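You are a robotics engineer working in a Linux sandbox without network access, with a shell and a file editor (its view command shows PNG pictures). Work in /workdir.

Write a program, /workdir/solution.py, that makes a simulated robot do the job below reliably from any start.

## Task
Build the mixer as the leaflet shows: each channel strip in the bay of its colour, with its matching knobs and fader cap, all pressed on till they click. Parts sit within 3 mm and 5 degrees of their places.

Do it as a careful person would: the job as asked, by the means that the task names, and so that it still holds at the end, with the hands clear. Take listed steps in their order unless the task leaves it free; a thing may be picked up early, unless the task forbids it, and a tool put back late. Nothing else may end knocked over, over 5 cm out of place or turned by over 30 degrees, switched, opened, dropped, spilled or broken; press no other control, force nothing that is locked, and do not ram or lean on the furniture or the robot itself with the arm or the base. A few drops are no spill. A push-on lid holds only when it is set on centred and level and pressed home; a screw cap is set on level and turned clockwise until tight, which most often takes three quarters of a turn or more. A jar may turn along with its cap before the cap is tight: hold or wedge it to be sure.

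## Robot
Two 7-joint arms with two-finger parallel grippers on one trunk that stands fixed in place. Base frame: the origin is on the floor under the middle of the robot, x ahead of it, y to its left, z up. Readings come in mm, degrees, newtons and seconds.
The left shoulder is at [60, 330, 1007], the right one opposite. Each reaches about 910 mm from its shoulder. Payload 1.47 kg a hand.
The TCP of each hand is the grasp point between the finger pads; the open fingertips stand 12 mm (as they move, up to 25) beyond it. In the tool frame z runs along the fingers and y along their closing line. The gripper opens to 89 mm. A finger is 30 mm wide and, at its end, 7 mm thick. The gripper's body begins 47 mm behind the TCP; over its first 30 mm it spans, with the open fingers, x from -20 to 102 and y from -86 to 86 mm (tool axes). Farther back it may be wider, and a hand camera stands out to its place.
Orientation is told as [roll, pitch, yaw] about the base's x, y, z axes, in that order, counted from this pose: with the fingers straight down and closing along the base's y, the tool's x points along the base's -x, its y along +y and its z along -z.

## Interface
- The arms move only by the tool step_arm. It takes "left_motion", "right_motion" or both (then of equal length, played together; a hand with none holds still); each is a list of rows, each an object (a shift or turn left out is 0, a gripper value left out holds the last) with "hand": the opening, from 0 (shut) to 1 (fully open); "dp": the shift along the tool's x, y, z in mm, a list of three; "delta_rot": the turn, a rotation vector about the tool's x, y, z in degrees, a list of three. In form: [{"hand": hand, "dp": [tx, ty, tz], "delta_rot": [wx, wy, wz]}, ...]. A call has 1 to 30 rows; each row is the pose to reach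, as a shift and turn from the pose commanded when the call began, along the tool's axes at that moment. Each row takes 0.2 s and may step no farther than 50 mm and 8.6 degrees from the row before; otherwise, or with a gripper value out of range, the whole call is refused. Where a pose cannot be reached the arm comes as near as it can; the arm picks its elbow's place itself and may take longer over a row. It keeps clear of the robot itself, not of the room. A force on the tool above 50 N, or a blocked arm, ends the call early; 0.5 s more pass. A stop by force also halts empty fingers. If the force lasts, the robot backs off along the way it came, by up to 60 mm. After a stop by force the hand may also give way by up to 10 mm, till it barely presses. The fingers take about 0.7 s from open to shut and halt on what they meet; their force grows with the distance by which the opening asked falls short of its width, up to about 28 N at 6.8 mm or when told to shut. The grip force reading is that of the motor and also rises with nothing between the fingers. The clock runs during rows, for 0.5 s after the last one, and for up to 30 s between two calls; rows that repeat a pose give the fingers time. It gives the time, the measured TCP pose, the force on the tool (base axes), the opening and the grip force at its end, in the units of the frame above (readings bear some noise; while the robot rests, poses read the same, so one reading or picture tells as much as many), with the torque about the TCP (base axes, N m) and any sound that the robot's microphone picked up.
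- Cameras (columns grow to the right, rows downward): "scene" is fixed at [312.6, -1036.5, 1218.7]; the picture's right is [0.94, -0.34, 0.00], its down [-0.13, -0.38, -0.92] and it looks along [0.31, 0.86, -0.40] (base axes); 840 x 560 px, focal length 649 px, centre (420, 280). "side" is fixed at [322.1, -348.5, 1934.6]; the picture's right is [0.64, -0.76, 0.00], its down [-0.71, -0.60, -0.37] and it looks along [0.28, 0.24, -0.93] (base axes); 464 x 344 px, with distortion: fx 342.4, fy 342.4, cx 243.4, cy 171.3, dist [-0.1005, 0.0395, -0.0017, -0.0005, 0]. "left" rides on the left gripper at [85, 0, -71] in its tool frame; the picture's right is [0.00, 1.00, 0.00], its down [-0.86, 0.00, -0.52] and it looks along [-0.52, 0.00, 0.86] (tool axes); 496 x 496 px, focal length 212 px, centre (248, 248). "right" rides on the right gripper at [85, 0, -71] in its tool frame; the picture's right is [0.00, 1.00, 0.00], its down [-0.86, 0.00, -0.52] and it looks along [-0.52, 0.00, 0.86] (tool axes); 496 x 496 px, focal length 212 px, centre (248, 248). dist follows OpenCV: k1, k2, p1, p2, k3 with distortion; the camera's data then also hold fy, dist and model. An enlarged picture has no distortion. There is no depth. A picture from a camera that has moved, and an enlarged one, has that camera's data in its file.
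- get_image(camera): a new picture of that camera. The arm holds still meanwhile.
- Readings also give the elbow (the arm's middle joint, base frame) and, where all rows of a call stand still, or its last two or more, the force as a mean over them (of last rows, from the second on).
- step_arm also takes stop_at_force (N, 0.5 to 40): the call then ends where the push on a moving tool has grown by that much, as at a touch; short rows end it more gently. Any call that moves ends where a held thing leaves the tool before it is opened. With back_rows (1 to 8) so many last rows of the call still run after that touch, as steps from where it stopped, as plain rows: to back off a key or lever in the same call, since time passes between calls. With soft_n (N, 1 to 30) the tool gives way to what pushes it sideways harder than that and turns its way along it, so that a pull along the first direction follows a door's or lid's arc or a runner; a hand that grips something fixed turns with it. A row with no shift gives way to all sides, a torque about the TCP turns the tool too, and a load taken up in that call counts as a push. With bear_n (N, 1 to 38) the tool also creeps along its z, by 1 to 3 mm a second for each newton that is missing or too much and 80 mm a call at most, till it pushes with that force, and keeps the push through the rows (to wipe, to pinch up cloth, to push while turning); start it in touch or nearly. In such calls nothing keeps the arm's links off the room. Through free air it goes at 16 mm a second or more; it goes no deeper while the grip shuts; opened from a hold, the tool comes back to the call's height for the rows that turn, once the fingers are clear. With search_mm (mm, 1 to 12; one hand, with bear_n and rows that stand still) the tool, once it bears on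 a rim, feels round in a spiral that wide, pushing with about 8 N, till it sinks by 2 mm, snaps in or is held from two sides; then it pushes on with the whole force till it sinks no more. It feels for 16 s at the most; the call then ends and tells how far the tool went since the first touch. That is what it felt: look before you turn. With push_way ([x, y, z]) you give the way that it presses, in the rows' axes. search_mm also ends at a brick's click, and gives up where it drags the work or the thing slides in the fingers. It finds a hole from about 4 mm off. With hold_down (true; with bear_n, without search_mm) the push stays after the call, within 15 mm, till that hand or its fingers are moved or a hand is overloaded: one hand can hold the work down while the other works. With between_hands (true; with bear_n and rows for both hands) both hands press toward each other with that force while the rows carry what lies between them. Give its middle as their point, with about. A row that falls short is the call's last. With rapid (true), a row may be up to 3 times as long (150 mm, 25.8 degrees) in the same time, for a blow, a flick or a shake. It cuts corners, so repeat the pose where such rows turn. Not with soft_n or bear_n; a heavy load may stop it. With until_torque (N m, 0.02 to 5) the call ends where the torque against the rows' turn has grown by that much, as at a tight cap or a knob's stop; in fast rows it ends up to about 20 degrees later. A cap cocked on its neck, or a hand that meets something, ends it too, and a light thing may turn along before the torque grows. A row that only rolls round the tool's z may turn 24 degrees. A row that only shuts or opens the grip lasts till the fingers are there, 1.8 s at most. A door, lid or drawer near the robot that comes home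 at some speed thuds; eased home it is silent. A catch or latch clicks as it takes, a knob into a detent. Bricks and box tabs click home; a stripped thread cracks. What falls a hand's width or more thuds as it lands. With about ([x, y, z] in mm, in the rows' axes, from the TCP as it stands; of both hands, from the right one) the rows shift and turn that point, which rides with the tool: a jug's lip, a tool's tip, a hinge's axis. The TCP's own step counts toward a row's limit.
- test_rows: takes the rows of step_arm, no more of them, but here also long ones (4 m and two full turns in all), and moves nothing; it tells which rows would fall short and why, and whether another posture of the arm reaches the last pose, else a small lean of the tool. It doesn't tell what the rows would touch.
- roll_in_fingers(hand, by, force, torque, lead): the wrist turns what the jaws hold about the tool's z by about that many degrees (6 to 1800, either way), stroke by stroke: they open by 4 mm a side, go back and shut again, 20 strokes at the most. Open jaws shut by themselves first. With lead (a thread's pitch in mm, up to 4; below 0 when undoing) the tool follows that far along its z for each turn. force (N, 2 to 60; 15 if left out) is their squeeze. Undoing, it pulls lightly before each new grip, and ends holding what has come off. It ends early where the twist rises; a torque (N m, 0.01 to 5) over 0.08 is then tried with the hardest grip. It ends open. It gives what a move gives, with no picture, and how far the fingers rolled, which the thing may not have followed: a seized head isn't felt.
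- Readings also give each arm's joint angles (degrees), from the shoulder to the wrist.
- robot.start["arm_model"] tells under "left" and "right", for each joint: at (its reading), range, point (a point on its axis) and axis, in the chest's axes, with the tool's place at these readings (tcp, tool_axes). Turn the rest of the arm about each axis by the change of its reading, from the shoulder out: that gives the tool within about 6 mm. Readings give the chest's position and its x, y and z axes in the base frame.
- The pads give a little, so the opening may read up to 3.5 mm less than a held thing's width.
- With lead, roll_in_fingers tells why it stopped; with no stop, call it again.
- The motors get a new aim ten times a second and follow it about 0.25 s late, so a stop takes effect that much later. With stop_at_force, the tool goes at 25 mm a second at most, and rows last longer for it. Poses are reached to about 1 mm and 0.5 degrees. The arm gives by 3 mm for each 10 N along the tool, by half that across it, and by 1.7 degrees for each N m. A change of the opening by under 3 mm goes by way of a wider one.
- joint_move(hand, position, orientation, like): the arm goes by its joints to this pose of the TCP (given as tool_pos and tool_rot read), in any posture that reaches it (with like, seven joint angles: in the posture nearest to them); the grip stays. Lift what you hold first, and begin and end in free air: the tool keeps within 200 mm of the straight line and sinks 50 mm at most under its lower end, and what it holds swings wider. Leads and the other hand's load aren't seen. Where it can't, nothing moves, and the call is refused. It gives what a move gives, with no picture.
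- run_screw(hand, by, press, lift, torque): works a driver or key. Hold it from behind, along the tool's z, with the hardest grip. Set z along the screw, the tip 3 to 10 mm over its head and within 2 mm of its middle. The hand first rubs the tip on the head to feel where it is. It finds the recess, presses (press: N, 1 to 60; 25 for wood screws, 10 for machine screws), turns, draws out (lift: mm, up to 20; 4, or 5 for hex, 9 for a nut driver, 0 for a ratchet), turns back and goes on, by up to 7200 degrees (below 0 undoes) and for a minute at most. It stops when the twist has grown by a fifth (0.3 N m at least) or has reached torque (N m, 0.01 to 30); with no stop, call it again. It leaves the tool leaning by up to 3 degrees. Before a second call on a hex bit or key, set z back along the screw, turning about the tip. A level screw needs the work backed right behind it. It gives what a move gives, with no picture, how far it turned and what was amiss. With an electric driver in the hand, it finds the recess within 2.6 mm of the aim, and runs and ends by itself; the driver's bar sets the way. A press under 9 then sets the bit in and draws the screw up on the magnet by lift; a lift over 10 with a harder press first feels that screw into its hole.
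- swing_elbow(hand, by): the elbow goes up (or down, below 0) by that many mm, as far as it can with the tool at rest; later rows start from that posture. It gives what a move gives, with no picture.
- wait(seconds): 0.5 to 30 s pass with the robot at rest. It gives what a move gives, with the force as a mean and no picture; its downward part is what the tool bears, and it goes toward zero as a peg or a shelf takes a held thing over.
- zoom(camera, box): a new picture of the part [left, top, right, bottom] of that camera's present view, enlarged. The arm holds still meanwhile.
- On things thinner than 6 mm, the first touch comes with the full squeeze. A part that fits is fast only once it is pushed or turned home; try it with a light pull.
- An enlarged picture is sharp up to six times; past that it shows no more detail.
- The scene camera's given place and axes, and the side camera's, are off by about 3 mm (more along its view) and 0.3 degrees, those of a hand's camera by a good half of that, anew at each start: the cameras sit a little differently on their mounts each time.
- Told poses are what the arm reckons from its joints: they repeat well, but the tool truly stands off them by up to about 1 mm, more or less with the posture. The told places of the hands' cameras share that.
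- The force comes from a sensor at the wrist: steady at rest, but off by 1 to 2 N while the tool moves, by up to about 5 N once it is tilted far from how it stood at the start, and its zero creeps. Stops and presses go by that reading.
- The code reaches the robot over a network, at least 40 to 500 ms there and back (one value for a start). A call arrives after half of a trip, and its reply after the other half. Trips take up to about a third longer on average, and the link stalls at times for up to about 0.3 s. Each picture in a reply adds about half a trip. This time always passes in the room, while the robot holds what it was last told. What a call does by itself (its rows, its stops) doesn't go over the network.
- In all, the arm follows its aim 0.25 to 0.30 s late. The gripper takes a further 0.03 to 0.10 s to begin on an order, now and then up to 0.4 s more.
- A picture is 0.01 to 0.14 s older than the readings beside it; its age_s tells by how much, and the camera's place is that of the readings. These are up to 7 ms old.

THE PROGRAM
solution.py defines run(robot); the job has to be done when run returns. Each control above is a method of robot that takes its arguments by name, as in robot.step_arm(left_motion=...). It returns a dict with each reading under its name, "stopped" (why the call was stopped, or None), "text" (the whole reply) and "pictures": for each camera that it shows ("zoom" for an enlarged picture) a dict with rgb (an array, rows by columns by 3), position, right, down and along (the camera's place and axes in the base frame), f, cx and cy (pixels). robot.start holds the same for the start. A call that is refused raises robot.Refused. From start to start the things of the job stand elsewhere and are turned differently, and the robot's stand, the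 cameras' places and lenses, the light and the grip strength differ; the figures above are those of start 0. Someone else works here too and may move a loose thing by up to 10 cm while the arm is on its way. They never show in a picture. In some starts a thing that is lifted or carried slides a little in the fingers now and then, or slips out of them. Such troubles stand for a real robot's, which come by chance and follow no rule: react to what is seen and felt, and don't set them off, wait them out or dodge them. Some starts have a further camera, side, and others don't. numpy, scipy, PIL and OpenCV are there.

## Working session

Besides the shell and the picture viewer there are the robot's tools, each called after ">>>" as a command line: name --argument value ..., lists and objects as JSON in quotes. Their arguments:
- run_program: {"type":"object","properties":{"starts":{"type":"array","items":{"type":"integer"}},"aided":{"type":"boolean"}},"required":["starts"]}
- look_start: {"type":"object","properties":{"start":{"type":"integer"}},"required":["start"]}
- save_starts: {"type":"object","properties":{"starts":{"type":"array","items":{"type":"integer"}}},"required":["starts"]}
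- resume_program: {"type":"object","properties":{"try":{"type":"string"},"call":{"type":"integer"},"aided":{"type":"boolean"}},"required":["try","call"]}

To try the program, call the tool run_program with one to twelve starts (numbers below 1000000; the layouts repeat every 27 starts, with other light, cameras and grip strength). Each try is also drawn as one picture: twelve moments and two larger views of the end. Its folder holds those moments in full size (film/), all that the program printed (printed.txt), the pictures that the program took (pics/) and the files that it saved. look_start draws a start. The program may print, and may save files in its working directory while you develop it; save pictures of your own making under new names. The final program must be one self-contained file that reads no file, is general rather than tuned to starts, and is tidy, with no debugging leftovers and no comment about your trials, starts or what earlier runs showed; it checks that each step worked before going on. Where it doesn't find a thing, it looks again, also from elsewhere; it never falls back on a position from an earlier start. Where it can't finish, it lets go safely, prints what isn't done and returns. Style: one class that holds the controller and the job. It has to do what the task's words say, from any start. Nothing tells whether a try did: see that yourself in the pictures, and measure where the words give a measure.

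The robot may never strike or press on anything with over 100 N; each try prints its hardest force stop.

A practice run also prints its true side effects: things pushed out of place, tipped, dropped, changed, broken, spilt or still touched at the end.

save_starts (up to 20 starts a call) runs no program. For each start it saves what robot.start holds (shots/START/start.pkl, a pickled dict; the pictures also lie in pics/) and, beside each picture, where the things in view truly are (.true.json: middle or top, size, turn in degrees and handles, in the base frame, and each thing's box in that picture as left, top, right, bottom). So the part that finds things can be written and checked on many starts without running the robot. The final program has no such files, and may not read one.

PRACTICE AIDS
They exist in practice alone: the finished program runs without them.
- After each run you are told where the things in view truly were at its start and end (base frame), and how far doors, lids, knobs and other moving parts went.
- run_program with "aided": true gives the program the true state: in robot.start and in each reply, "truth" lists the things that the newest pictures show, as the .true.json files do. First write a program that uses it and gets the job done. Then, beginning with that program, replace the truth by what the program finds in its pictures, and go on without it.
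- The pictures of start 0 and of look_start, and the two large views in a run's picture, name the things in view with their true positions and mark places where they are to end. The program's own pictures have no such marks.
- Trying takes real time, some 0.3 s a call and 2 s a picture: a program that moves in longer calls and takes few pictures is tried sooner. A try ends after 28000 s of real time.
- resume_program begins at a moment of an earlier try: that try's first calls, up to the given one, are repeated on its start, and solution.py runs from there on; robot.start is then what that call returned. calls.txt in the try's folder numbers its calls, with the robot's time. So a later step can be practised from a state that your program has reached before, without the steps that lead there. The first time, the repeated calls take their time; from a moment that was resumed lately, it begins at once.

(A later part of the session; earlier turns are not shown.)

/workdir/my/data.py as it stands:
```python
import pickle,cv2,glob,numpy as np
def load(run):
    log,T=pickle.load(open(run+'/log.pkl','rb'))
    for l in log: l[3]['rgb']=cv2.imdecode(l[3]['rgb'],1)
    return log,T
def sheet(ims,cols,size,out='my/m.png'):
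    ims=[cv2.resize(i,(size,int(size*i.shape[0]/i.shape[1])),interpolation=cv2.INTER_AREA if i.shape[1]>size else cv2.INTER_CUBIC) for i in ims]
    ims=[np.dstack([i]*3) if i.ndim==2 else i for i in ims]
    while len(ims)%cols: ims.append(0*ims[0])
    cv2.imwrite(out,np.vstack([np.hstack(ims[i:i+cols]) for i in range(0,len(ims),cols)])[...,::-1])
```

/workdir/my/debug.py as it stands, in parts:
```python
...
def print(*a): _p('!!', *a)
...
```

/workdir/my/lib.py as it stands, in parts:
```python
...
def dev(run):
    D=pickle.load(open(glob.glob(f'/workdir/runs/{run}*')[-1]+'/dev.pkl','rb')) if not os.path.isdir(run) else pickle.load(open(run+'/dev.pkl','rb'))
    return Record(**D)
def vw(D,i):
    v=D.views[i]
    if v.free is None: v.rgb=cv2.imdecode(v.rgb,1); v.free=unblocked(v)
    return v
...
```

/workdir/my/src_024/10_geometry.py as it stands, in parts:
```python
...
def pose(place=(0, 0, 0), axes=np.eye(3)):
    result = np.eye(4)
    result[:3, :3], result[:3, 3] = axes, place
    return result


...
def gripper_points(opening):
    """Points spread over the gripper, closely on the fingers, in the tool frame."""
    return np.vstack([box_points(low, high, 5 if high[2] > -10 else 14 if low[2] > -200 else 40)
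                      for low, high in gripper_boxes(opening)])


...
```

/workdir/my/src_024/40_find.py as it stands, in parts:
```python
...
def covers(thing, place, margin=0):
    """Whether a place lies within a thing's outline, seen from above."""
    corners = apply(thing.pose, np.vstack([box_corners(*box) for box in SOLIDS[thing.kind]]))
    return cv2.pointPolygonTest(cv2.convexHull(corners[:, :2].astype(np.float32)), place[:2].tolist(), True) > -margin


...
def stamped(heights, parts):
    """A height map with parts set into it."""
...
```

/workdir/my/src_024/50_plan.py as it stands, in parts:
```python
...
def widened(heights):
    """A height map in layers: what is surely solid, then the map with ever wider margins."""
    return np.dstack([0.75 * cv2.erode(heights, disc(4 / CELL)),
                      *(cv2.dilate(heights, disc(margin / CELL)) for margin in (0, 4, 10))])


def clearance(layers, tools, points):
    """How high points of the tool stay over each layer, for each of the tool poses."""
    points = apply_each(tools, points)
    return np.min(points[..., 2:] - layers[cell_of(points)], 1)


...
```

```bash
cd /workdir; cat my/debug.py my/lib.py my/ed.py my/show.sh my/rep.sh my/t12.py
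```

```text
# ===== DEV ONLY =====
import pickle, time, sys, traceback
np.set_printoptions(suppress=True, precision=1, linewidth=170)
_S = Record(n=0, k=0, b=None, truth=None)
_F = []
def _p(*a):
    if not _F: _F.append(open('log.txt', 'w'))
    _print(f'[{_S.n}]', *a, file=_F[0], flush=True)
import builtins; _print = builtins.print
def print(*a): _p('!!', *a)
def _d(T): return f"{T[:3,3]} {Rotation.from_matrix(T[:3,:3]).as_euler('xyz',degrees=True)}"
def _t(T): return 'h%.0f t%.0f' % (heading_of(T), np.degrees(np.arcsin(T[2, 0])))
_call = MixerBuilder.call
def call(self, control, **a):
    _S.b = self
    try: r = _call(self, control, **a)
    except self.robot.Refused as e:
        _p('REFUSED', control, str(e)[:200]); raise
    _S.n += 1
    if r.get('truth'): _S.truth = r['truth']
    ex = [l for l in r['text'].split('\n') if l and l != r['stopped'] and not l.startswith(('t:', 'left_', 'right_', 'chest', 'left joints', 'right joints', 'stops so')) and 'times; it has' not in l and l != 'taken']
    if control in ('step_arm', 'joint_move') and (ex or r['stopped']):
        h = a.get('hand') or ('left' if 'left_motion' in a else 'right')
        _p('  ', control, (r['stopped'] or '').replace('the force on the tool changed by as much as was asked; the commanded pose now lies on the row\'s line, as far along as the tool got', 'TOUCH'), '|', ' / '.join(ex)[:230], 'F', r[h + '_wrist_force'], 'w', r[h + '_gripper_width'])
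    return r
MixerBuilder.call = call
_fit = fit
def fit(model, views, guesses, spread, reach, colour=None, axes=np.eye(3), blockers=()):
    r = _fit(model, views, guesses, spread, reach, colour, axes, blockers)
    who = sys._getframe(1).f_code.co_name
    if who not in ('measure_small', 'measure_strip', 'scan_plate'):
        g = np.array(guesses).reshape(-1, 4, 4); g0 = g[len(g) // 2].copy(); g0[:3, 3] = g[:, :3, 3].mean(0)
        _p('   fit', who, 'q%.2f s%.0f' % (r.quality, r.score), 'd', r.pose[:3, 3] - g0[:3, 3], turn_of(r.pose[:3, :3] @ g0[:3, :3].T), 'at', r.pose[:3, 3])
    _LOG.append((_S.n, who, [v.id for v in views], colour, r.pose, r.quality, np.array(guesses)[:200] if who not in ('measure_small', 'measure_strip', 'scan_plate') else None,
                 next((k for k, m in MODELS.items() if m is model), None) or (_S.b.empty_bays()), blockers))
    return r
_LOG, _VIEWS, _PLANS = [], [], []
_look = MixerBuilder.look
def look(self, arm, *a):
    v = _look(self, arm, *a); v.id = len(_VIEWS); v.n = _S.n; v.hand = arm.hand; v.truth = _S.truth
    _VIEWS.append(Record(**{**vars(v), 'free': None, 'rgb': cv2.imencode('.jpg', v.rgb, [cv2.IMWRITE_JPEG_QUALITY, 96, cv2.IMWRITE_JPEG_SAMPLING_FACTOR, cv2.IMWRITE_JPEG_SAMPLING_FACTOR_444])[1]})); return v
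MixerBuilder.look = look
def _wrap(name, show):
    f = getattr(MixerBuilder, name)
    def g(self, *a, **k):
        r = f(self, *a, **k); show(self, r, *a); return r
    setattr(MixerBuilder, name, g)
_inspect = MixerBuilder.inspect
def inspect(self, c, near, strip):
    n = len(self.loose); _inspect(self, c, near, strip); r = self.loose[-1] if len(self.loose) > n else None
    _p('inspect', c, near[:3, 3], 'q', '%.2f' % (_LOG[-1][5] if strip else max(_LOG[k][5] for k in (-1, -3, -7, -9))), r and (r.kind + ' ' + _d(r.pose)))
MixerBuilder.inspect = inspect
def _fix(r):
    for v in r: _VIEWS[v.id].lens, _VIEWS[v.id].tool = v.lens, v.tool
_wrap('survey', lambda s, r: _fix(r) or _p('survey', [(a.hand, float(round(a.desk, 1)), a.correction[:3, 3]) for a in s.arms]))
def _plan(s, r, seat, parts):
    if seat.done: return
    _p('PLAN', seat.name, 't', s.readings['t'], r and f"{r.arm.hand} {r.part.pose[:3,3]} {_t(r.part.pose @ r.grip.tool)} open {r.grip.opening} sw {r.grip.swing} -> {'SEAT ' + _t(r.goal @ r.grip.tool) if r.into_seat else r.goal[:3,3]} cost {r.cost:.1f}")
    _PLANS.append((_S.n, pickle.dumps((s.frame, s.seats, s.loose, seat, r))))
_wrap('choose', _plan)
_move = MixerBuilder.move
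def move(self, arm, goal, step=40, still=2, **o):
    r = _move(self, arm, goal, step, still, **o); who = sys._getframe(1).f_code.co_name
    e = self.measured(arm)[:3, 3] - goal[:3, 3]
    if who == 'press': who += ' ' + sys._getframe(2).f_code.co_name + (' ' + sys._getframe(2).f_locals['seat'].name if 'seat' in sys._getframe(2).f_locals else '')
    if who.startswith(('press', 'straighten')) or 'bear_n' in o or (who == 'lift' and covers(self.frame, goal[:3, 3])) or not r or np.linalg.norm(e) > 2.5: _p('   move', who, 'err', e, 'F', self.readings[arm.hand + '_wrist_force'])
    return r
MixerBuilder.move = move
_pointed = pointed
def pointed(view, knob, widest):
    r = _pointed(view, knob, widest); _p('   pointer', sys._getframe(1).f_code.co_name, '%.1f' % turn_of(r[:3, :3] @ knob[:3, :3].T)[2], 'yaw %.1f' % bearing(r[:3, 0])); return r
def _drop(self, arm, why):
    R = _S.stress; _S.count = None; _S.drops += 1
    v = arm.commanded[:3, :3].T @ (yawed(R.uniform(0, 360)) @ [R.uniform(0, 8), 0, 0])
    w = min(1, (self.opening(arm) + 10) / FULL_OPENING)
    self.call('step_arm', **{arm.hand + '_motion': [{'dp': (v * k).tolist(), 'hand': w} for k in (1, 2, 3, 3)]})
    arm.commanded = self.measured(arm); self.set_opening(arm, 0)
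    _p('!! STRESS drop', why, arm.plan.part.colour, arm.plan.part.kind, (arm.commanded @ arm.held)[:3, 3], 'in frame', apply(np.linalg.inv(self.frame.pose), (arm.commanded @ arm.held)[:3, 3])); self.check_hold(arm)
_sight = MixerBuilder.sight
def sight(self, arm, seat, offset):
    R = _S.stress
    if R is not None and seat.name not in _S.dropped and _S.drops < 6 and R.random() < (0.12 if seat.kind == 'strip' else 0.26):
        _S.dropped.add(seat.name)
        st = seat.kind == 'strip'; d = np.array([R.uniform(-25, 25), R.uniform(-60, 60), 0]) * (R.random() < 0.5)
        h = shifted(offset, d + ([0, 0, 58] if st else [0, 42 * arm.side * (R.random() < .7), 32])); h[1, 3] = np.clip(h[1, 3], -126, 126)
        self.travel(arm, self.frame.pose @ h @ np.linalg.inv(arm.held))
        _drop(self, arm, 'over')
    if R is not None and seat.kind == 'knob' and seat.name not in _S.turned and R.random() < 0.15:
        _S.turned.add(seat.name); a = R.choice([-1, 1]) * R.uniform(8, 22); offset = offset @ pose(axes=yawed(a)); _p('!! STRESS turn', seat.name, round(a))
    return _sight(self, arm, seat, offset)
MixerBuilder.sight = sight
def run(robot):
    key = round(float(np.sum(robot.start['pictures']['scene']['position'])), 1)
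    _S.stress, _S.dropped, _S.turned, _S.drops = (np.random.default_rng(int(abs(key) * 10)) if robot.start.get('truth') else None), set(), set(), 0
    b = MixerBuilder(robot)
    try: b.run()
    except BaseException: _p('!!', traceback.format_exc())
    pickle.dump(dict(views=_VIEWS, fits=_LOG, plans=_PLANS, clutter=b.clutter.astype(np.int16), arms=b.arms, area=b.area), open('dev.pkl', 'wb'))
    end = ('OK' if b.seats and all(s.done for s in b.seats) else 'INCOMPLETE') + f' clicks {b.snaps}-{b.pops}'
    _print(end); _p('END', end, 't', b.readings['t'], 'pics', len(_VIEWS))
import glob,pickle,time,sys,os
for _f in sorted(glob.glob('/workdir/src/[0-7]*.py')): exec(compile(open(_f).read(),_f,'exec'))
np.set_printoptions(suppress=True,precision=2,linewidth=170)
from data import load,sheet
def lean(axis): return np.degrees(np.arccos(np.clip(axis[2], -1, 1)))
TOLD=np.linalg.inv(pose())  # set below
def told_mount():
    s=pickle.load(open('/workdir/shots/0/start.pkl','rb'))
    tool=pose(s['left_tool_pos'],Rotation.from_euler('xyz',s['left_tool_rot'],degrees=True).as_matrix()@TOOL_DOWN)
    return np.linalg.inv(tool)@lens_of(s['pictures']['left'])
def mk(l,corr=np.eye(4),desk=0):
    p=l[3]; v=Record(rgb=p['rgb'],f=p['f'],centre=np.array([p['cx'],p['cy']])-.5,tool=raised(l[2],-desk),lens=raised(lens_of(p)@corr,-desk),opening=88.8,hand=l[1],tag=l[0],truth=l[4])
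    v.free=unblocked(v); return v
def scene(run):
    L,T=load(run); f=run+'/cal.pkl'
    if not os.path.exists(f):
        C={}
        for h in('left','right'):
            corr,pts=calibrate([mk(l) for l in L if l[0]=='survey' and l[1]==h]); C[h]=(corr,commonest(pts[:,2],2))
            print(run,h,len(pts),corr[:3,3],turn_of(corr[:3,:3]),round(C[h][1],2))
        pickle.dump(C,open(f,'wb'))
    C=pickle.load(open(f,'rb'))
    return [mk(l,*C[l[1]]) for l in L],T
RUNS=sorted(glob.glob('/workdir/runs/01[01]*'))
def overlay(model,view,P,colour=None,crop=None,size=240,gamma=.75):
    lv,ac,w,off,st=[a[0] for a in match_edges(model,P[None],view,edge_image(view,colour),0.8,colour,())]
    uv=project(view,lv+P[:3,3]); im=(255*(view.rgb/255.)**gamma).astype(np.uint8); o=np.zeros(2); k=size/im.shape[1]
    if crop:
        r=int(crop*view.f/np.linalg.norm(P[:3,3]-view.lens[:3,3])); o=np.clip(project(view,P[:3,3]).astype(int)-r,0,max(0,496-2*r)); im=im[o[1]:o[1]+2*r,o[0]:o[0]+2*r]; k=size/im.shape[1]
    im=cv2.resize(im,(size,size),interpolation=cv2.INTER_CUBIC if k>1 else cv2.INTER_AREA)
    for p,ww,s,d in zip(uv,w,st,off):
        if ww>0: cv2.circle(im,tuple(int(a) for a in ((p-o+.5)*k-.5)*16),20,(0,255,255) if s/(1+(d/.4)**2)>.4 else (255,0,255),-1,cv2.LINE_AA,4)
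    return im
def colour_at(v,P):
    uv=project(v,P).astype(int); sub=v.rgb[uv[1]-25:uv[1]+25,uv[0]-25:uv[0]+25]
    return max(HUES,key=lambda c:likeness(Record(rgb=sub),c).mean())
def pairs():
    for r in RUNS:
        V,T=scene(r); C=[v for v in V if v.tag=='close']
        for a,b in zip(C[::2],C[1::2]):
            P=np.array(a.truth['centre'])-[0,0,760]
            yield r[-9:],[a,b],a.truth,P,colour_at(a,P)
def tips(kind,P,yaw=0):
    if kind=='strip':
        return [pose(P+[0,0,dz]+yawed(yaw)@[dx,0,0],yawed(yaw+a)@turn(t)) for t in[(0,0,0),(0,6,0),(0,-6,0),(20,0,0),(-20,0,0),(85,0,0),(-85,0,0)] for a in(0,180) for dz in(-6,4) for dx in(-8,8)]
def parts_of(r):
    V,T=scene(r); S=[v for v in V if v.tag=='survey']; P=[Record(kind='frame',pose=pickle.load(open(r+'/frame.pkl','rb')))]
    for t in T:
        c=np.array(t['centre'])-[0,0,760]
        if 'strip' in t['name']: P.append(Record(kind='strip',pose=pose(c-[0,0,8],yawed(t['yaw']+90))))
        else: P.append(Record(kind='knob' if 'knob' in t['name'] else 'cap',pose=pose(c,yawed(t['yaw']+90))))
    return S,P
def arm_of(hand,s=None):
    s=s or pickle.load(open('/workdir/shots/0/start.pkl','rb')); told=s['arm_model'][hand]
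    chest = pose(np.array(s['chest position'])-[0,0,760], np.array(s['chest axes']).T)
    tool=pose(np.array(s[hand+'_tool_pos'])-[0,0,760],Rotation.from_euler('xyz',s[hand+'_tool_rot'],degrees=True).as_matrix()@TOOL_DOWN)
    return Record(failed=[],hand=hand,side=SIDES[hand],joints=np.array(told['at']), limits=np.array(told['range']), tool=tool,points=apply(chest, told['point']), axes=unit(np.array(told['axis'])) @ chest[:3, :3].T)
def dev(run):
    D=pickle.load(open(glob.glob(f'/workdir/runs/{run}*')[-1]+'/dev.pkl','rb')) if not os.path.isdir(run) else pickle.load(open(run+'/dev.pkl','rb'))
    return Record(**D)
def vw(D,i):
    v=D.views[i]
    if v.free is None: v.rgb=cv2.imdecode(v.rgb,1); v.free=unblocked(v)
    return v
def plan_at(D,n): return pickle.loads([p for k,p in D.plans if k<=n][-1])
def sub(path, old, new, count=1):
    path='/workdir/'+path; s=open(path).read(); assert s.count(old)>=1, (path, old); assert count!=1 or s.count(old)==1, (path, old, s.count(old)); open(path,'w').write(s.replace(old,new))
def between(path, start, end, new):
    path='/workdir/'+path; s=open(path).read(); a=s.index(start); b=s.index(end,a); open(path,'w').write(s[:a]+new+s[b:])
H,G,V,T,F,P,B=['src/'+n+'.py' for n in ('00_head','10_geometry','20_views','30_fit','40_find','50_plan','80_builder')]; D='my/debug.py'
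#!/bin/sh
# show.sh RUN_start from to [width] [grep -v pattern]
awk -F'[][]' -v a=$2 -v b=$3 '$2>=a && $2<=b' /workdir/runs/$1/log.txt | sed 's/step_arm stopped in row [0-9]* //; s/move //; s/  */ /g' | grep -vE "${5:-zzzz}" | cut -c1-${4:-150}
#!/bin/sh
for d in /workdir/runs/$1_*; do echo "== $(basename $d) $(grep -c PLAN $d/log.txt) plans; $(grep END $d/log.txt)"; grep -E '!!|Error|REFUSED|^  File|PLAN .* None|pop' $d/log.txt | grep -v "mixer is built" | cut -c1-${3:-150} | head -${2:-8}; done
from lib import *
import sys
D=dev(sys.argv[1]); lo,hi=int(sys.argv[2]),int(sys.argv[3]); size=int(sys.argv[4]) if len(sys.argv)>4 else 400
ims=[]
for v in D.views:
    if lo<=v.n<=hi:
        v=vw(D,v.id); im=cv2.resize((255*(v.rgb/255.)**.75).astype(np.uint8),(size,size)); cv2.putText(im,f'{v.n} #{v.id}',(5,18),0,.6,(255,255,0),2); ims.append(im)
c=min(len(ims),1250//size)
while len(ims)%c: ims.append(0*ims[0])
cv2.imwrite('/workdir/my/o.png',np.vstack([np.hstack(ims[i:i+c]) for i in range(0,len(ims),c)])[...,::-1])
```

```bash
cd /workdir; ls runs | tail -26; for r in 432 436 441 449 454 456; do echo "== $r"; grep -E "STRESS drop|PLAN|!! [a-zA-Z]|inspect" runs/024_start$r/log.txt | grep -A14 "STRESS drop" | tail -18 | cut -c1-150; done 2>&1 | head -130
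```

```text
021_start350
022_start336
023_start407
023_start408
023_start410
023_start412
023_start413
023_start415
023_start417
023_start419
023_start424
023_start426
023_start428
023_start431
024_start432
024_start433
024_start436
024_start438
024_start441
024_start443
024_start445
024_start447
024_start449
024_start450
024_start454
024_start456
== 432
[549] inspect red [791.4 -30.8  52.5] q 0.85 knob [790.6 -30.5  52.5] [-89.  -66.4  84.3]
[549] PLAN red front knob t 1056.4 left [790.6 -30.5  52.5] h-5 t55 open 28 sw 70 -> [577.2  20.6   0. ] cost 26.4
[558] !! red front knob: the fingers met something
--
[878] !! STRESS drop over white cap [ 685.2 -166.3   86.4] in frame [ -46.3 -115.9   45.4]
[878] !! white fader cap: the part is not in the fingers as it should be
[886] inspect white [ 685.4 -166.3   51. ] q 0.41 None
[901] inspect white [ 699.5 -256.9   14. ] q 0.48 None
[909] inspect white [848.8 290.4  14. ] q 0.38 None
[917] inspect white [ 867.1 -137.8   14. ] q 0.35 None
[923] inspect white [ 807.7 -398.    14. ] q 0.39 None
[929] inspect white [ 835.7 -398.    14. ] q 0.34 None
[941] inspect white [ 667.  -126.    51.6] q 0.52 None
[968] inspect white [ 832.1 -386.3   14. ] q 0.35 None
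[976] inspect white [851.8 335.3  14. ] q 0.69 knob [853.4 318.4  22.3] [131.   59.8 -52.2]
[991] PLAN white fader cap t 1908.8 None
[1031] PLAN white fader cap t 1974.8 None
[1035] !! Not done: red front knob, white front knob, white fader cap.
== 436
[560] PLAN yellow front knob t 930.5 right [ 736.7 -463.9    8.9] h-41 t45 open 28 sw 0 -> SEAT h-15 t45 cost 1.6
[584] PLAN green front knob t 968.5 right [ 644.6 -319.8   16.4] h76 t38 open 28 sw 0 -> SEAT h-0 t38 cost 1.0
[609] PLAN blue front knob t 1009.5 right [ 608.3 -122.3    8.2] h-71 t45 open 28 sw 0 -> SEAT h75 t45 cost 1.7
[628] !! STRESS drop over blue knob [759.9 -89.7  87.4] in frame [ 25.2 -90.6  46.1]
[628] !! blue front knob: the part is not in the fingers as it should be
[636] inspect blue [760.  -89.7  53. ] q 0.78 knob [775.7 -72.7  53. ] [ 89.2  37.2 115.5]
[636] PLAN blue front knob t 1052.9 right [775.7 -72.7  53. ] h26 t39 open 28 sw 0 -> [602.2  53.4   0. ] cost 30.0
[642] !! blue front knob: the fingers met something
[649] inspect blue [775.8 -72.9  52.8] q 0.82 knob [775.9 -72.7  52.5] [ 77.2  86.  102.8]
[649] PLAN blue front knob t 1071.6 left [775.9 -72.7  52.5] h-64 t38 open 29 sw 0 -> [585.2  35.5   0. ] cost 31.5
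[658] !! blue front knob: the fingers met something
[665] inspect blue [774.3 -75.2  52.4] q 0.68 knob [774.1 -75.9  53.2] [-124.3  -84.7  -30.1]
[665] PLAN blue front knob t 1100.3 right [774.1 -75.9  53.2] h26 t57 open 28 sw 0 -> [582.4 118.    0. ] cost 33.1
[673] !! blue front knob: the fingers met something
[680] inspect blue [775.9 -72.9  52.8] q 0.79 knob [775.8 -72.7  52.6] [-89.3 -27.7 -64.7]
[680] PLAN blue front knob t 1125.5 left [775.8 -72.7  52.6] h-64 t38 open 29 sw 0 -> [603.1  50.4   0. ] cost 35.5
[689] !! blue front knob: the fingers met something
[696] inspect blue [774.2 -75.3  52.5] q 0.75 knob [774.7 -76.4  52.9] [ 90.5   0.4 115.9]
== 441
[661] !! blue front knob: the fingers met something
[668] inspect blue [ 801.7 -115.    52.9] q 0.68 knob [ 801.5 -114.9   52.6] [-89.9  48.3 -22.4]
--
[924] !! STRESS drop over blue knob [ 755.3 -138.3   86.5] in frame [ 22.2 -89.7  45.6]
[924] !! blue front knob: the part is not in the fingers as it should be
[932] inspect blue [ 755.4 -138.3   53. ] q 0.87 knob [ 760.  -161.4   52.5] [ 88.6 -29.9   0.6]
[932] PLAN blue front knob t 1641.5 right [ 760.  -161.4   52.5] h90 t54 open 28 sw 70 -> [ 606.6 -149.1    0. ] cost 7.7
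[954] inspect blue [ 606.6 -149.1    8.5] q 0.89 knob [ 607.1 -143.6    8.2] [-0.1  0.2 31.5]
[954] PLAN blue front knob t 1682.4 right [ 607.1 -143.6    8.2] h62 t38 open 28 sw 0 -> SEAT h30 t38 cost 1.0
[975] PLAN white front knob t 1718.9 right [ 824.  -194.9    8.3] h154 t-30 open 28 sw 0 -> [ 683.1 -300.7    8. ] cost 39.0
[983] !! white front knob: the fingers met something
[991] inspect white [ 824.1 -195.8    8.9] q 0.74 knob [ 823.9 -194.8    8.3] [-179.7   -0.7  -59.4]
[991] PLAN white front knob t 1746.0 right [ 823.9 -194.8    8.3] h-134 t-30 open 22 sw 0 -> [ 662.1 -310.     8. ] cost 39.9
[997] !! white front knob: the fingers met something
[1005] inspect white [ 824.6 -195.     9. ] q 0.76 knob [ 824.  -194.7    8.3] [179.6   0.5 136.1]
[1005] PLAN white front knob t 1773.1 right [ 824.  -194.7    8.3] h16 t31 open 22 sw 0 -> [ 661.5 -278.2    8. ] cost 40.2
[1010] !! white front knob: the right arm did not get there
[1018] inspect white [ 823.9 -194.9    8.5] q 0.76 knob [ 824.  -194.7    8.5] [179.8   0.5 142.8]
== 449
[832] inspect yellow [811.6 -20.6  55. ] q 0.81 knob [812.2 -19.   52.6] [ 88.8 -67.  -21. ]
[832] PLAN yellow front knob t 1341.2 left [812.2 -19.   52.6] h-22 t45 open 29 sw 0 -> [658.5 128.1   8. ] cost 30.8
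--
[1243] !! STRESS drop over red cap [682.9 -90.   86.7] in frame [-49.3   8.3  45.9]
[1243] !! red fader cap: the part is not in the fingers as it should be
[1251] inspect red [683.  -90.1  51. ] q 0.84 cap [656.5 -55.9  51.4] [76.6 -5.9 67.5]
[1251] PLAN red fader cap t 1986.4 left [656.5 -55.9  51.4] h-22 t43 open 36 sw 0 -> [576.7 -36.5   0. ] cost 15.3
[1275] inspect red [576.7 -36.5   7. ] q 0.79 cap [578.2 -36.5   7.6] [ 89.8   0.2 -13.5]
[1275] PLAN red fader cap t 2031.0 right [578.2 -36.5   7.6] h76 t30 open 36 sw 0 -> [581.5 -20.9   0. ] cost 15.1
[1296] inspect red [581.5 -20.9   7. ] q 0.83 cap [581.  -20.5   7.3] [ 90.5   0.2 -35.7]
[1296] PLAN red fader cap t 2067.2 right [581.  -20.5   7.3] h54 t56 open 36 sw 70 -> [ 686.  -522.5    8. ] cost 12.5
[1319] inspect red [ 686.  -522.5   14.5] q 0.89 cap [ 686.4 -524.    15.4] [-0.8  0.3  0.7]
[1319] PLAN red fader cap t 2106.4 right [ 686.4 -524.    15.4] h1 t30 open 26 sw 0 -> SEAT h0 t30 cost 0.8
[1340] PLAN yellow fader cap t 2141.8 right [ 599.6 -588.4    7.2] h-54 t30 open 26 sw 0 -> SEAT h-0 t30 cost 0.8
[1361] PLAN green fader cap t 2177.6 right [ 681.8 -469.9   14.8] h-81 t30 open 26 sw 0 -> SEAT h-0 t30 cost 0.8
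[1383] PLAN blue fader cap t 2214.5 right [ 694.2 -592.     6.6] h-83 t30 open 26 sw 0 -> SEAT h0 t30 cost 0.8
[1405] PLAN white fader cap t 2251.7 right [ 546.  -232.5    6.5] h-9 t30 open 26 sw 0 -> SEAT h-0 t30 cost 0.0
[1431] !! Not done: yellow front knob, green front knob, white front knob.
== 454
[704] PLAN green front knob t 1128.1 left [778.6 -18.3  51.8] h-54 t56 open 28 sw 70 -> [628.3 151.8   8. ] cost 26.8
[710] !! green front knob: the fingers met something
--
[967] !! STRESS drop over white cap [ 694.5 -172.    87.6] in frame [ -36.4 -122.5   46.2]
[967] !! white fader cap: the part is not in the fingers as it should be
[975] inspect white [ 694.5 -172.    10.5] q 0.00 None
[990] inspect white [ 697.  -224.5   14. ] q 0.85 cap [ 697.2 -224.4    7.1] [90.2 -0.2 12.4]
[990] PLAN white fader cap t 1592.5 right [ 697.2 -224.4    7.1] h102 t30 open 36 sw 0 -> [ 662.1 -285.3    8. ] cost 15.7
[1015] inspect white [ 662.1 -285.3   15. ] q 0.86 cap [ 661.2 -283.8   15.2] [  90.1   -0.  -160.5]
[1015] PLAN white fader cap t 1636.7 right [ 661.2 -283.8   15.2] h19 t30 open 25 sw 0 -> [ 685.6 -329.6    8. ] cost 15.2
[1036] inspect white [ 685.6 -329.6   15. ] q 0.85 cap [ 684.2 -327.8   14.8] [  90.     0.3 -117. ]
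[1036] PLAN white fader cap t 1670.3 right [ 684.2 -327.8   14.8] h-27 t30 open 36 sw 0 -> [ 692.1 -355.1    8. ] cost 15.1
[1056] inspect white [ 692.1 -355.1   15. ] q 0.81 cap [ 692.6 -354.3   15.2] [ 90.3   0.  -82.1]
[1056] PLAN white fader cap t 1703.0 right [ 692.6 -354.3   15.2] h8 t30 open 36 sw 0 -> [ 690.1 -390.2    8. ] cost 15.1
[1075] inspect white [ 690.1 -390.2   15. ] q 0.80 cap [ 690.7 -388.9   14.5] [ 90.2   0.3 -75.1]
[1075] PLAN white fader cap t 1733.8 right [ 690.7 -388.9   14.5] h15 t30 open 36 sw 0 -> [ 685.  -389.3    8. ] cost 15.0
[1096] inspect white [ 685.  -389.3   15. ] q 0.86 cap [ 685.  -389.3   15. ] [  90.4    0.4 -139.1]
[1096] PLAN white fader cap t 1769.5 right [ 685.  -389.3   15. ] h-49 t30 open 36 sw 0 -> [ 681.1 -398.5    8. ] cost 15.0
== 456
[682] PLAN red front knob t 1196.6 left [780.2  43.8  53.2] h112 t-30 open 28 sw 0 -> [599.1 184.5   8. ] cost 34.7
[688] !! red front knob: the fingers met something
--
[1234] !! STRESS drop over white cap [ 708.5 -172.7   87.9] in frame [ -21.8 -122.8   46.2]
[1234] !! white fader cap: the part is not in the fingers as it should be
[1242] inspect white [ 709.3 -173.3   10.5] q 0.00 None
[1257] inspect white [ 751.5 -247.5   14. ] q 0.54 None
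[1265] inspect white [844.8 291.6  14. ] q 0.40 None
[1273] inspect white [ 861.1 -135.8   14. ] q 0.52 None
[1279] inspect white [ 800.7 -392.4   14. ] q 0.39 None
[1285] inspect white [ 832.3 -395.5   14. ] q 0.34 None
[1297] inspect white [ 665.3 -125.7   49.6] q 0.53 None
[1324] inspect white [ 887.8 -181.1   14. ] q 0.40 None
[1330] inspect white [ 838.5 -381.4   14. ] q 0.37 None
[1336] inspect white [ 800.8 -128.5   54.5] q 0.79 None
[1342] inspect white [ 518.5 -482.8   14. ] q 0.34 None
[1348] inspect white [511.9  56.5  14. ] q 0.36 None
[1375] inspect white [ 834.3 -409.3   14. ] q 0.50 None
```

```bash
cd /workdir/my; cat > t40.py <<'E'
from lib import *
cases=[('024_start432',549),('024_start436',636),('024_start441',668),('024_start449',832),('024_start454',704),('024_start456',682),('024_start441',991),('024_start447',700),('024_start432',886)]
ims=[]
for r,n in cases:
    D=dev(r); vs=[v for v in D.views if v.n<=n][-2:]
    for v in vs:
        v=vw(D,v.id); im=cv2.resize((255*(v.rgb/255.)**.75).astype(np.uint8),(300,300)); cv2.putText(im,f'{r[-3:]} {v.n}',(5,18),0,.6,(255,255,0),2); ims.append(im)
c=4
while len(ims)%c: ims.append(0*ims[0])
cv2.imwrite('/workdir/my/o.png',np.vstack([np.hstack(ims[i:i+c]) for i in range(0,len(ims),c)])[...,::-1])
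E
python t40.py
```

```text
(no output)
```

View /workdir/my/o.png

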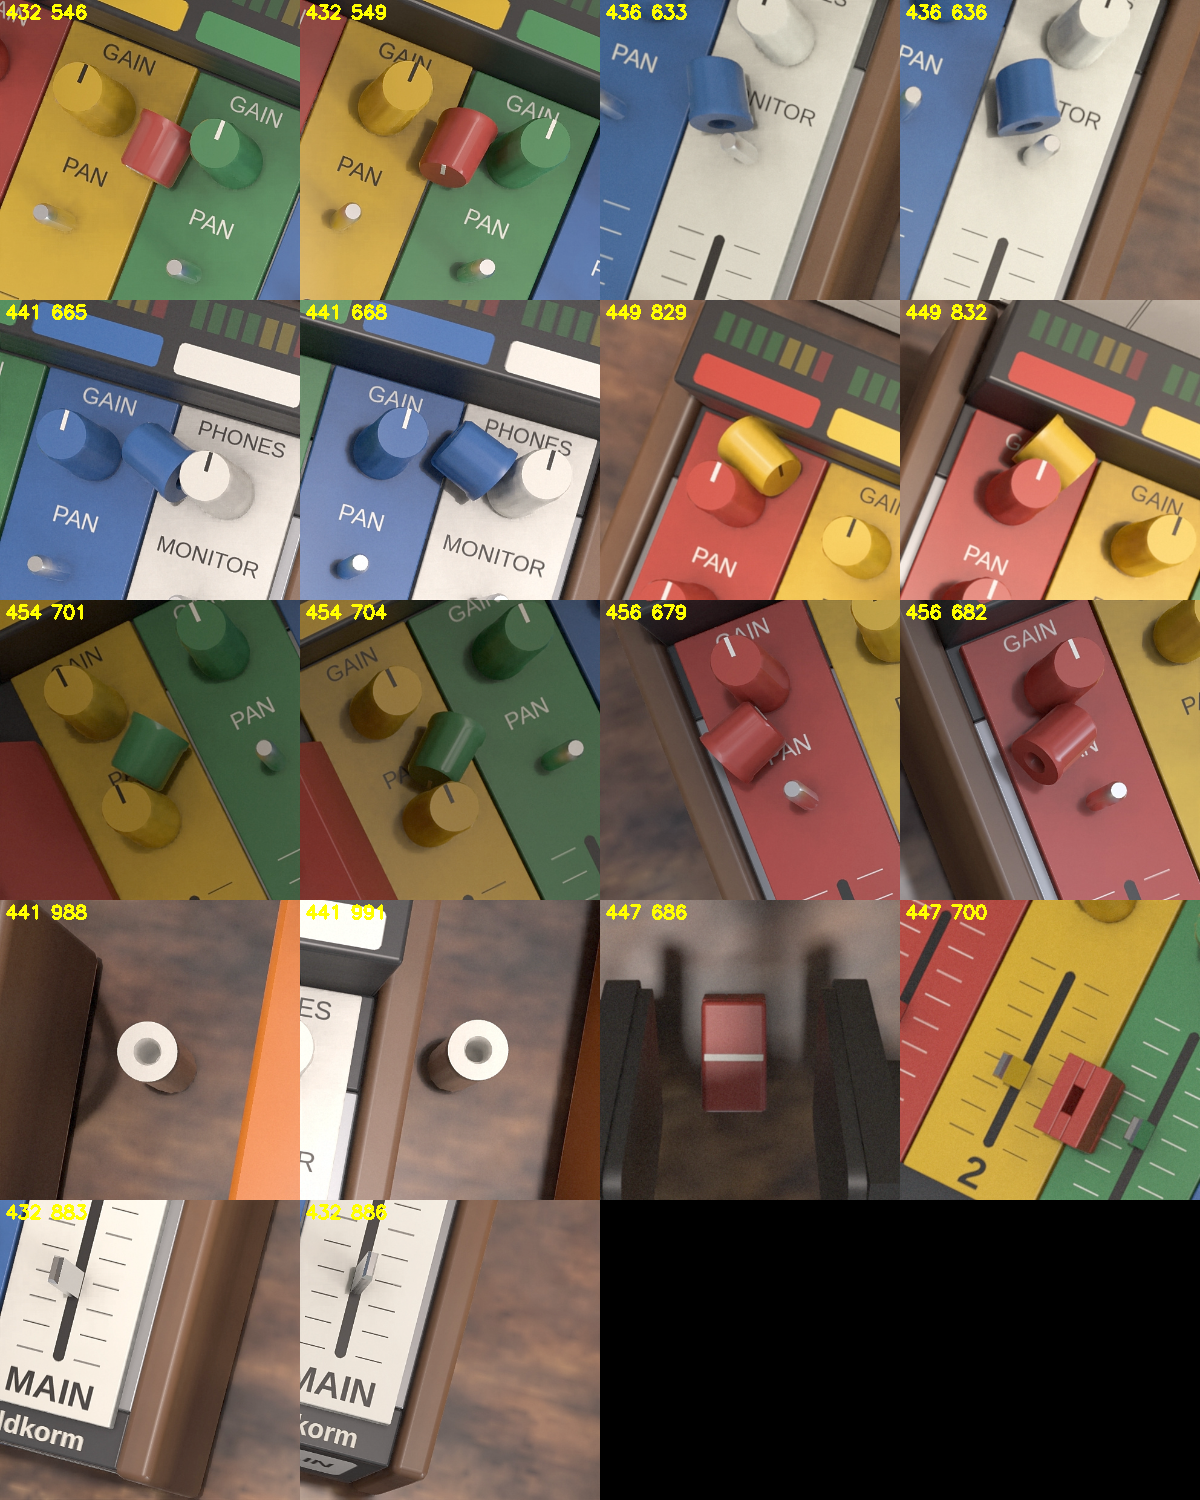

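```bash
cd /workdir/my; cat > t41.py <<'E'
from lib import *
import re
rows=[]
for r in sorted(glob.glob('/workdir/runs/02[34]_*')):
    D=dev(r); log=open(r+'/log.txt').read().split('\n')
    ev=[(int(m.group(1)),l) for l in log if (m:=re.match(r'\[(\d+)\] (!! |PLAN)',l))]
    for n,p in D.plans:
        frame,seats,loose,seat,plan=pickle.loads(p)
        if not plan: continue
        nxt=[l for k,l in ev if k>n][:1]
        seated=[Record(kind=s.kind,pose=frame.pose@s.offset) for s in seats if s.done]
        L=widened(stamped(D.clutter.astype(np.float32),[frame,*seated,*[o for o in loose if o is not plan.part]]))
        g=clearance(L,(plan.part.pose@plan.grip.tool)[None],gripper_points(plan.grip.opening))[0]
        on=covers(frame,plan.part.pose[:3,3]); met=bool(nxt) and ('met some' in nxt[0] or 'not get' in nxt[0] or 'in the way' in nxt[0])
        rows.append((r[-12:],n,plan.part.kind,on,met,g,plan.cost))
for on in (True,False):
  for kind in ('small','strip'):
    R=[x for x in rows if x[3]==on and (x[2]=='strip')==(kind=='strip')]
    print('on' if on else 'off',kind,len(R))
    for lo,hi in ((-99,-8),(-8,-3),(-3,0),(0,2),(2,99)):
        S=[x for x in R if lo<=x[5][1]<hi]; print('  gap0',lo,hi,len(S),'met',sum(x[4] for x in S), ' | with 4mm margin hit:',sum(x[5][2]<0 for x in S),'met',sum(x[4] for x in S if x[5][2]<0))
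print([ (x[0],x[1],x[2],x[5].round().tolist()) for x in rows if x[4] and (not x[3] or x[5][1]>0)])
E
python t41.py; python t12.py 024_start432 886 900 400
```

```text
on small 77
  gap0 -99 -8 49 met 47  | with 4mm margin hit: 49 met 47
  gap0 -8 -3 10 met 9  | with 4mm margin hit: 10 met 9
  gap0 -3 0 0 met 0  | with 4mm margin hit: 0 met 0
  gap0 0 2 2 met 2  | with 4mm margin hit: 2 met 2
  gap0 2 99 16 met 1  | with 4mm margin hit: 4 met 1
on strip 30
  gap0 -99 -8 1 met 0  | with 4mm margin hit: 1 met 0
  gap0 -8 -3 12 met 12  | with 4mm margin hit: 12 met 12
  gap0 -3 0 0 met 0  | with 4mm margin hit: 0 met 0
  gap0 0 2 1 met 1  | with 4mm margin hit: 0 met 0
  gap0 2 99 16 met 6  | with 4mm margin hit: 0 met 0
off small 529
  gap0 -99 -8 14 met 11  | with 4mm margin hit: 14 met 11
  gap0 -8 -3 0 met 0  | with 4mm margin hit: 0 met 0
  gap0 -3 0 0 met 0  | with 4mm margin hit: 0 met 0
  gap0 0 2 1 met 0  | with 4mm margin hit: 1 met 0
  gap0 2 99 514 met 11  | with 4mm margin hit: 21 met 9
off strip 174
  gap0 -99 -8 14 met 14  | with 4mm margin hit: 14 met 14
  gap0 -8 -3 0 met 0  | with 4mm margin hit: 0 met 0
  gap0 -3 0 0 met 0  | with 4mm margin hit: 0 met 0
  gap0 0 2 0 met 0  | with 4mm margin hit: 0 met 0
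  gap0 2 99 160 met 2  | with 4mm margin hit: 0 met 0
[('023_start410', 224, 'strip', [24.0, 24.0, 4.0, -18.0]), ('023_start431', 384, 'knob', [4.0, 4.0, -26.0, -42.0]), ('023_start431', 400, 'knob', [4.0, 4.0, -23.0, -42.0]), ('023_start431', 414, 'knob', [7.0, 7.0, -22.0, -39.0]), ('024_start432', 725, 'knob', [2.0, -17.0, -21.0, -30.0]), ('024_start436', 665, 'knob', [15.0, 0.0, -7.0, -15.0]), ('024_start436', 726, 'knob', [15.0, 1.0, -7.0, -15.0]), ('024_start441', 653, 'knob', [15.0, 3.0, -12.0, -15.0]), ('024_start441', 794, 'knob', [6.0, 2.0, -23.0, -36.0]), ('024_start441', 810, 'knob', [7.0, 3.0, -23.0, -36.0]), ('024_start441', 824, 'knob', [7.0, 2.0, -21.0, -36.0]), ('024_start441', 838, 'knob', [2.0, -16.0, -24.0, -36.0]), ('024_start441', 852, 'knob', [3.0, -15.0, -17.0, -23.0]), ('024_start441', 867, 'knob', [7.0, 2.0, -23.0, -36.0]), ('024_start441', 881, 'knob', [3.0, -16.0, -24.0, -35.0]), ('024_start441', 895, 'knob', [3.0, -19.0, -25.0, -28.0]), ('024_start441', 975, 'knob', [3.0, -16.0, -24.0, -33.0]), ('024_start441', 991, 'knob', [3.0, -25.0, -28.0, -41.0]), ('024_start441', 1005, 'knob', [6.0, 2.0, -22.0, -36.0]), ('024_start441', 1018, 'knob', [3.0, -16.0, -24.0, -35.0]), ('024_start441', 1032, 'knob', [4.0, -19.0, -24.0, -27.0]), ('024_start441', 1046, 'knob', [3.0, -15.0, -24.0, -32.0]), ('024_start441', 1060, 'knob', [3.0, -26.0, -28.0, -41.0]), ('024_start441', 1074, 'knob', [6.0, 2.0, -21.0, -36.0]), ('024_start445', 909, 'knob', [3.0, 3.0, 3.0, 2.0]), ('024_start447', 569, 'knob', [3.0, 3.0, 3.0, -13.0]), ('024_start450', 424, 'strip', [25.0, 25.0, 25.0, 25.0]), ('024_start450', 519, 'strip', [11.0, -8.0, -21.0, -21.0]), ('024_start450', 533, 'strip', [11.0, -9.0, -21.0, -21.0]), ('024_start450', 549, 'strip', [11.0, -8.0, -21.0, -21.0]), ('024_start450',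 565, 'strip', [6.0, -10.0, -20.0, -20.0]), ('024_start450', 581, 'strip', [10.0, -10.0, -21.0, -21.0]), ('024_start450', 597, 'strip', [11.0, -10.0, -21.0, -21.0]), ('024_start450', 709, 'strip', [14.0, 3.0, 3.0, 3.0]), ('024_start450', 726, 'strip', [16.0, 4.0, 4.0, -4.0]), ('024_start450', 742, 'strip', [15.0, 4.0, 4.0, 3.0]), ('024_start450', 792, 'strip', [14.0, 2.0, 2.0, -5.0]), ('024_start450', 808, 'strip', [14.0, 3.0, 3.0, 3.0]), ('024_start450', 822, 'strip', [15.0, 4.0, 4.0, -5.0]), ('024_start450', 838, 'strip', [14.0, 2.0, 2.0, 2.0]), ('024_start450', 852, 'strip', [6.0, -10.0, -21.0, -21.0]), ('024_start450', 868, 'strip', [7.0, -9.0, -20.0, -20.0]), ('024_start450', 884, 'strip', [7.0, -12.0, -22.0, -22.0]), ('024_start450', 898, 'strip', [5.0, -11.0, -21.0, -21.0]), ('024_start450', 914, 'strip', [11.0, -9.0, -20.0, -20.0]), ('024_start450', 928, 'strip', [9.0, -9.0, -21.0, -21.0]), ('024_start450', 942, 'strip', [6.0, -10.0, -20.0, -20.0]), ('024_start450', 956, 'strip', [11.0, -10.0, -20.0, -20.0])]
```

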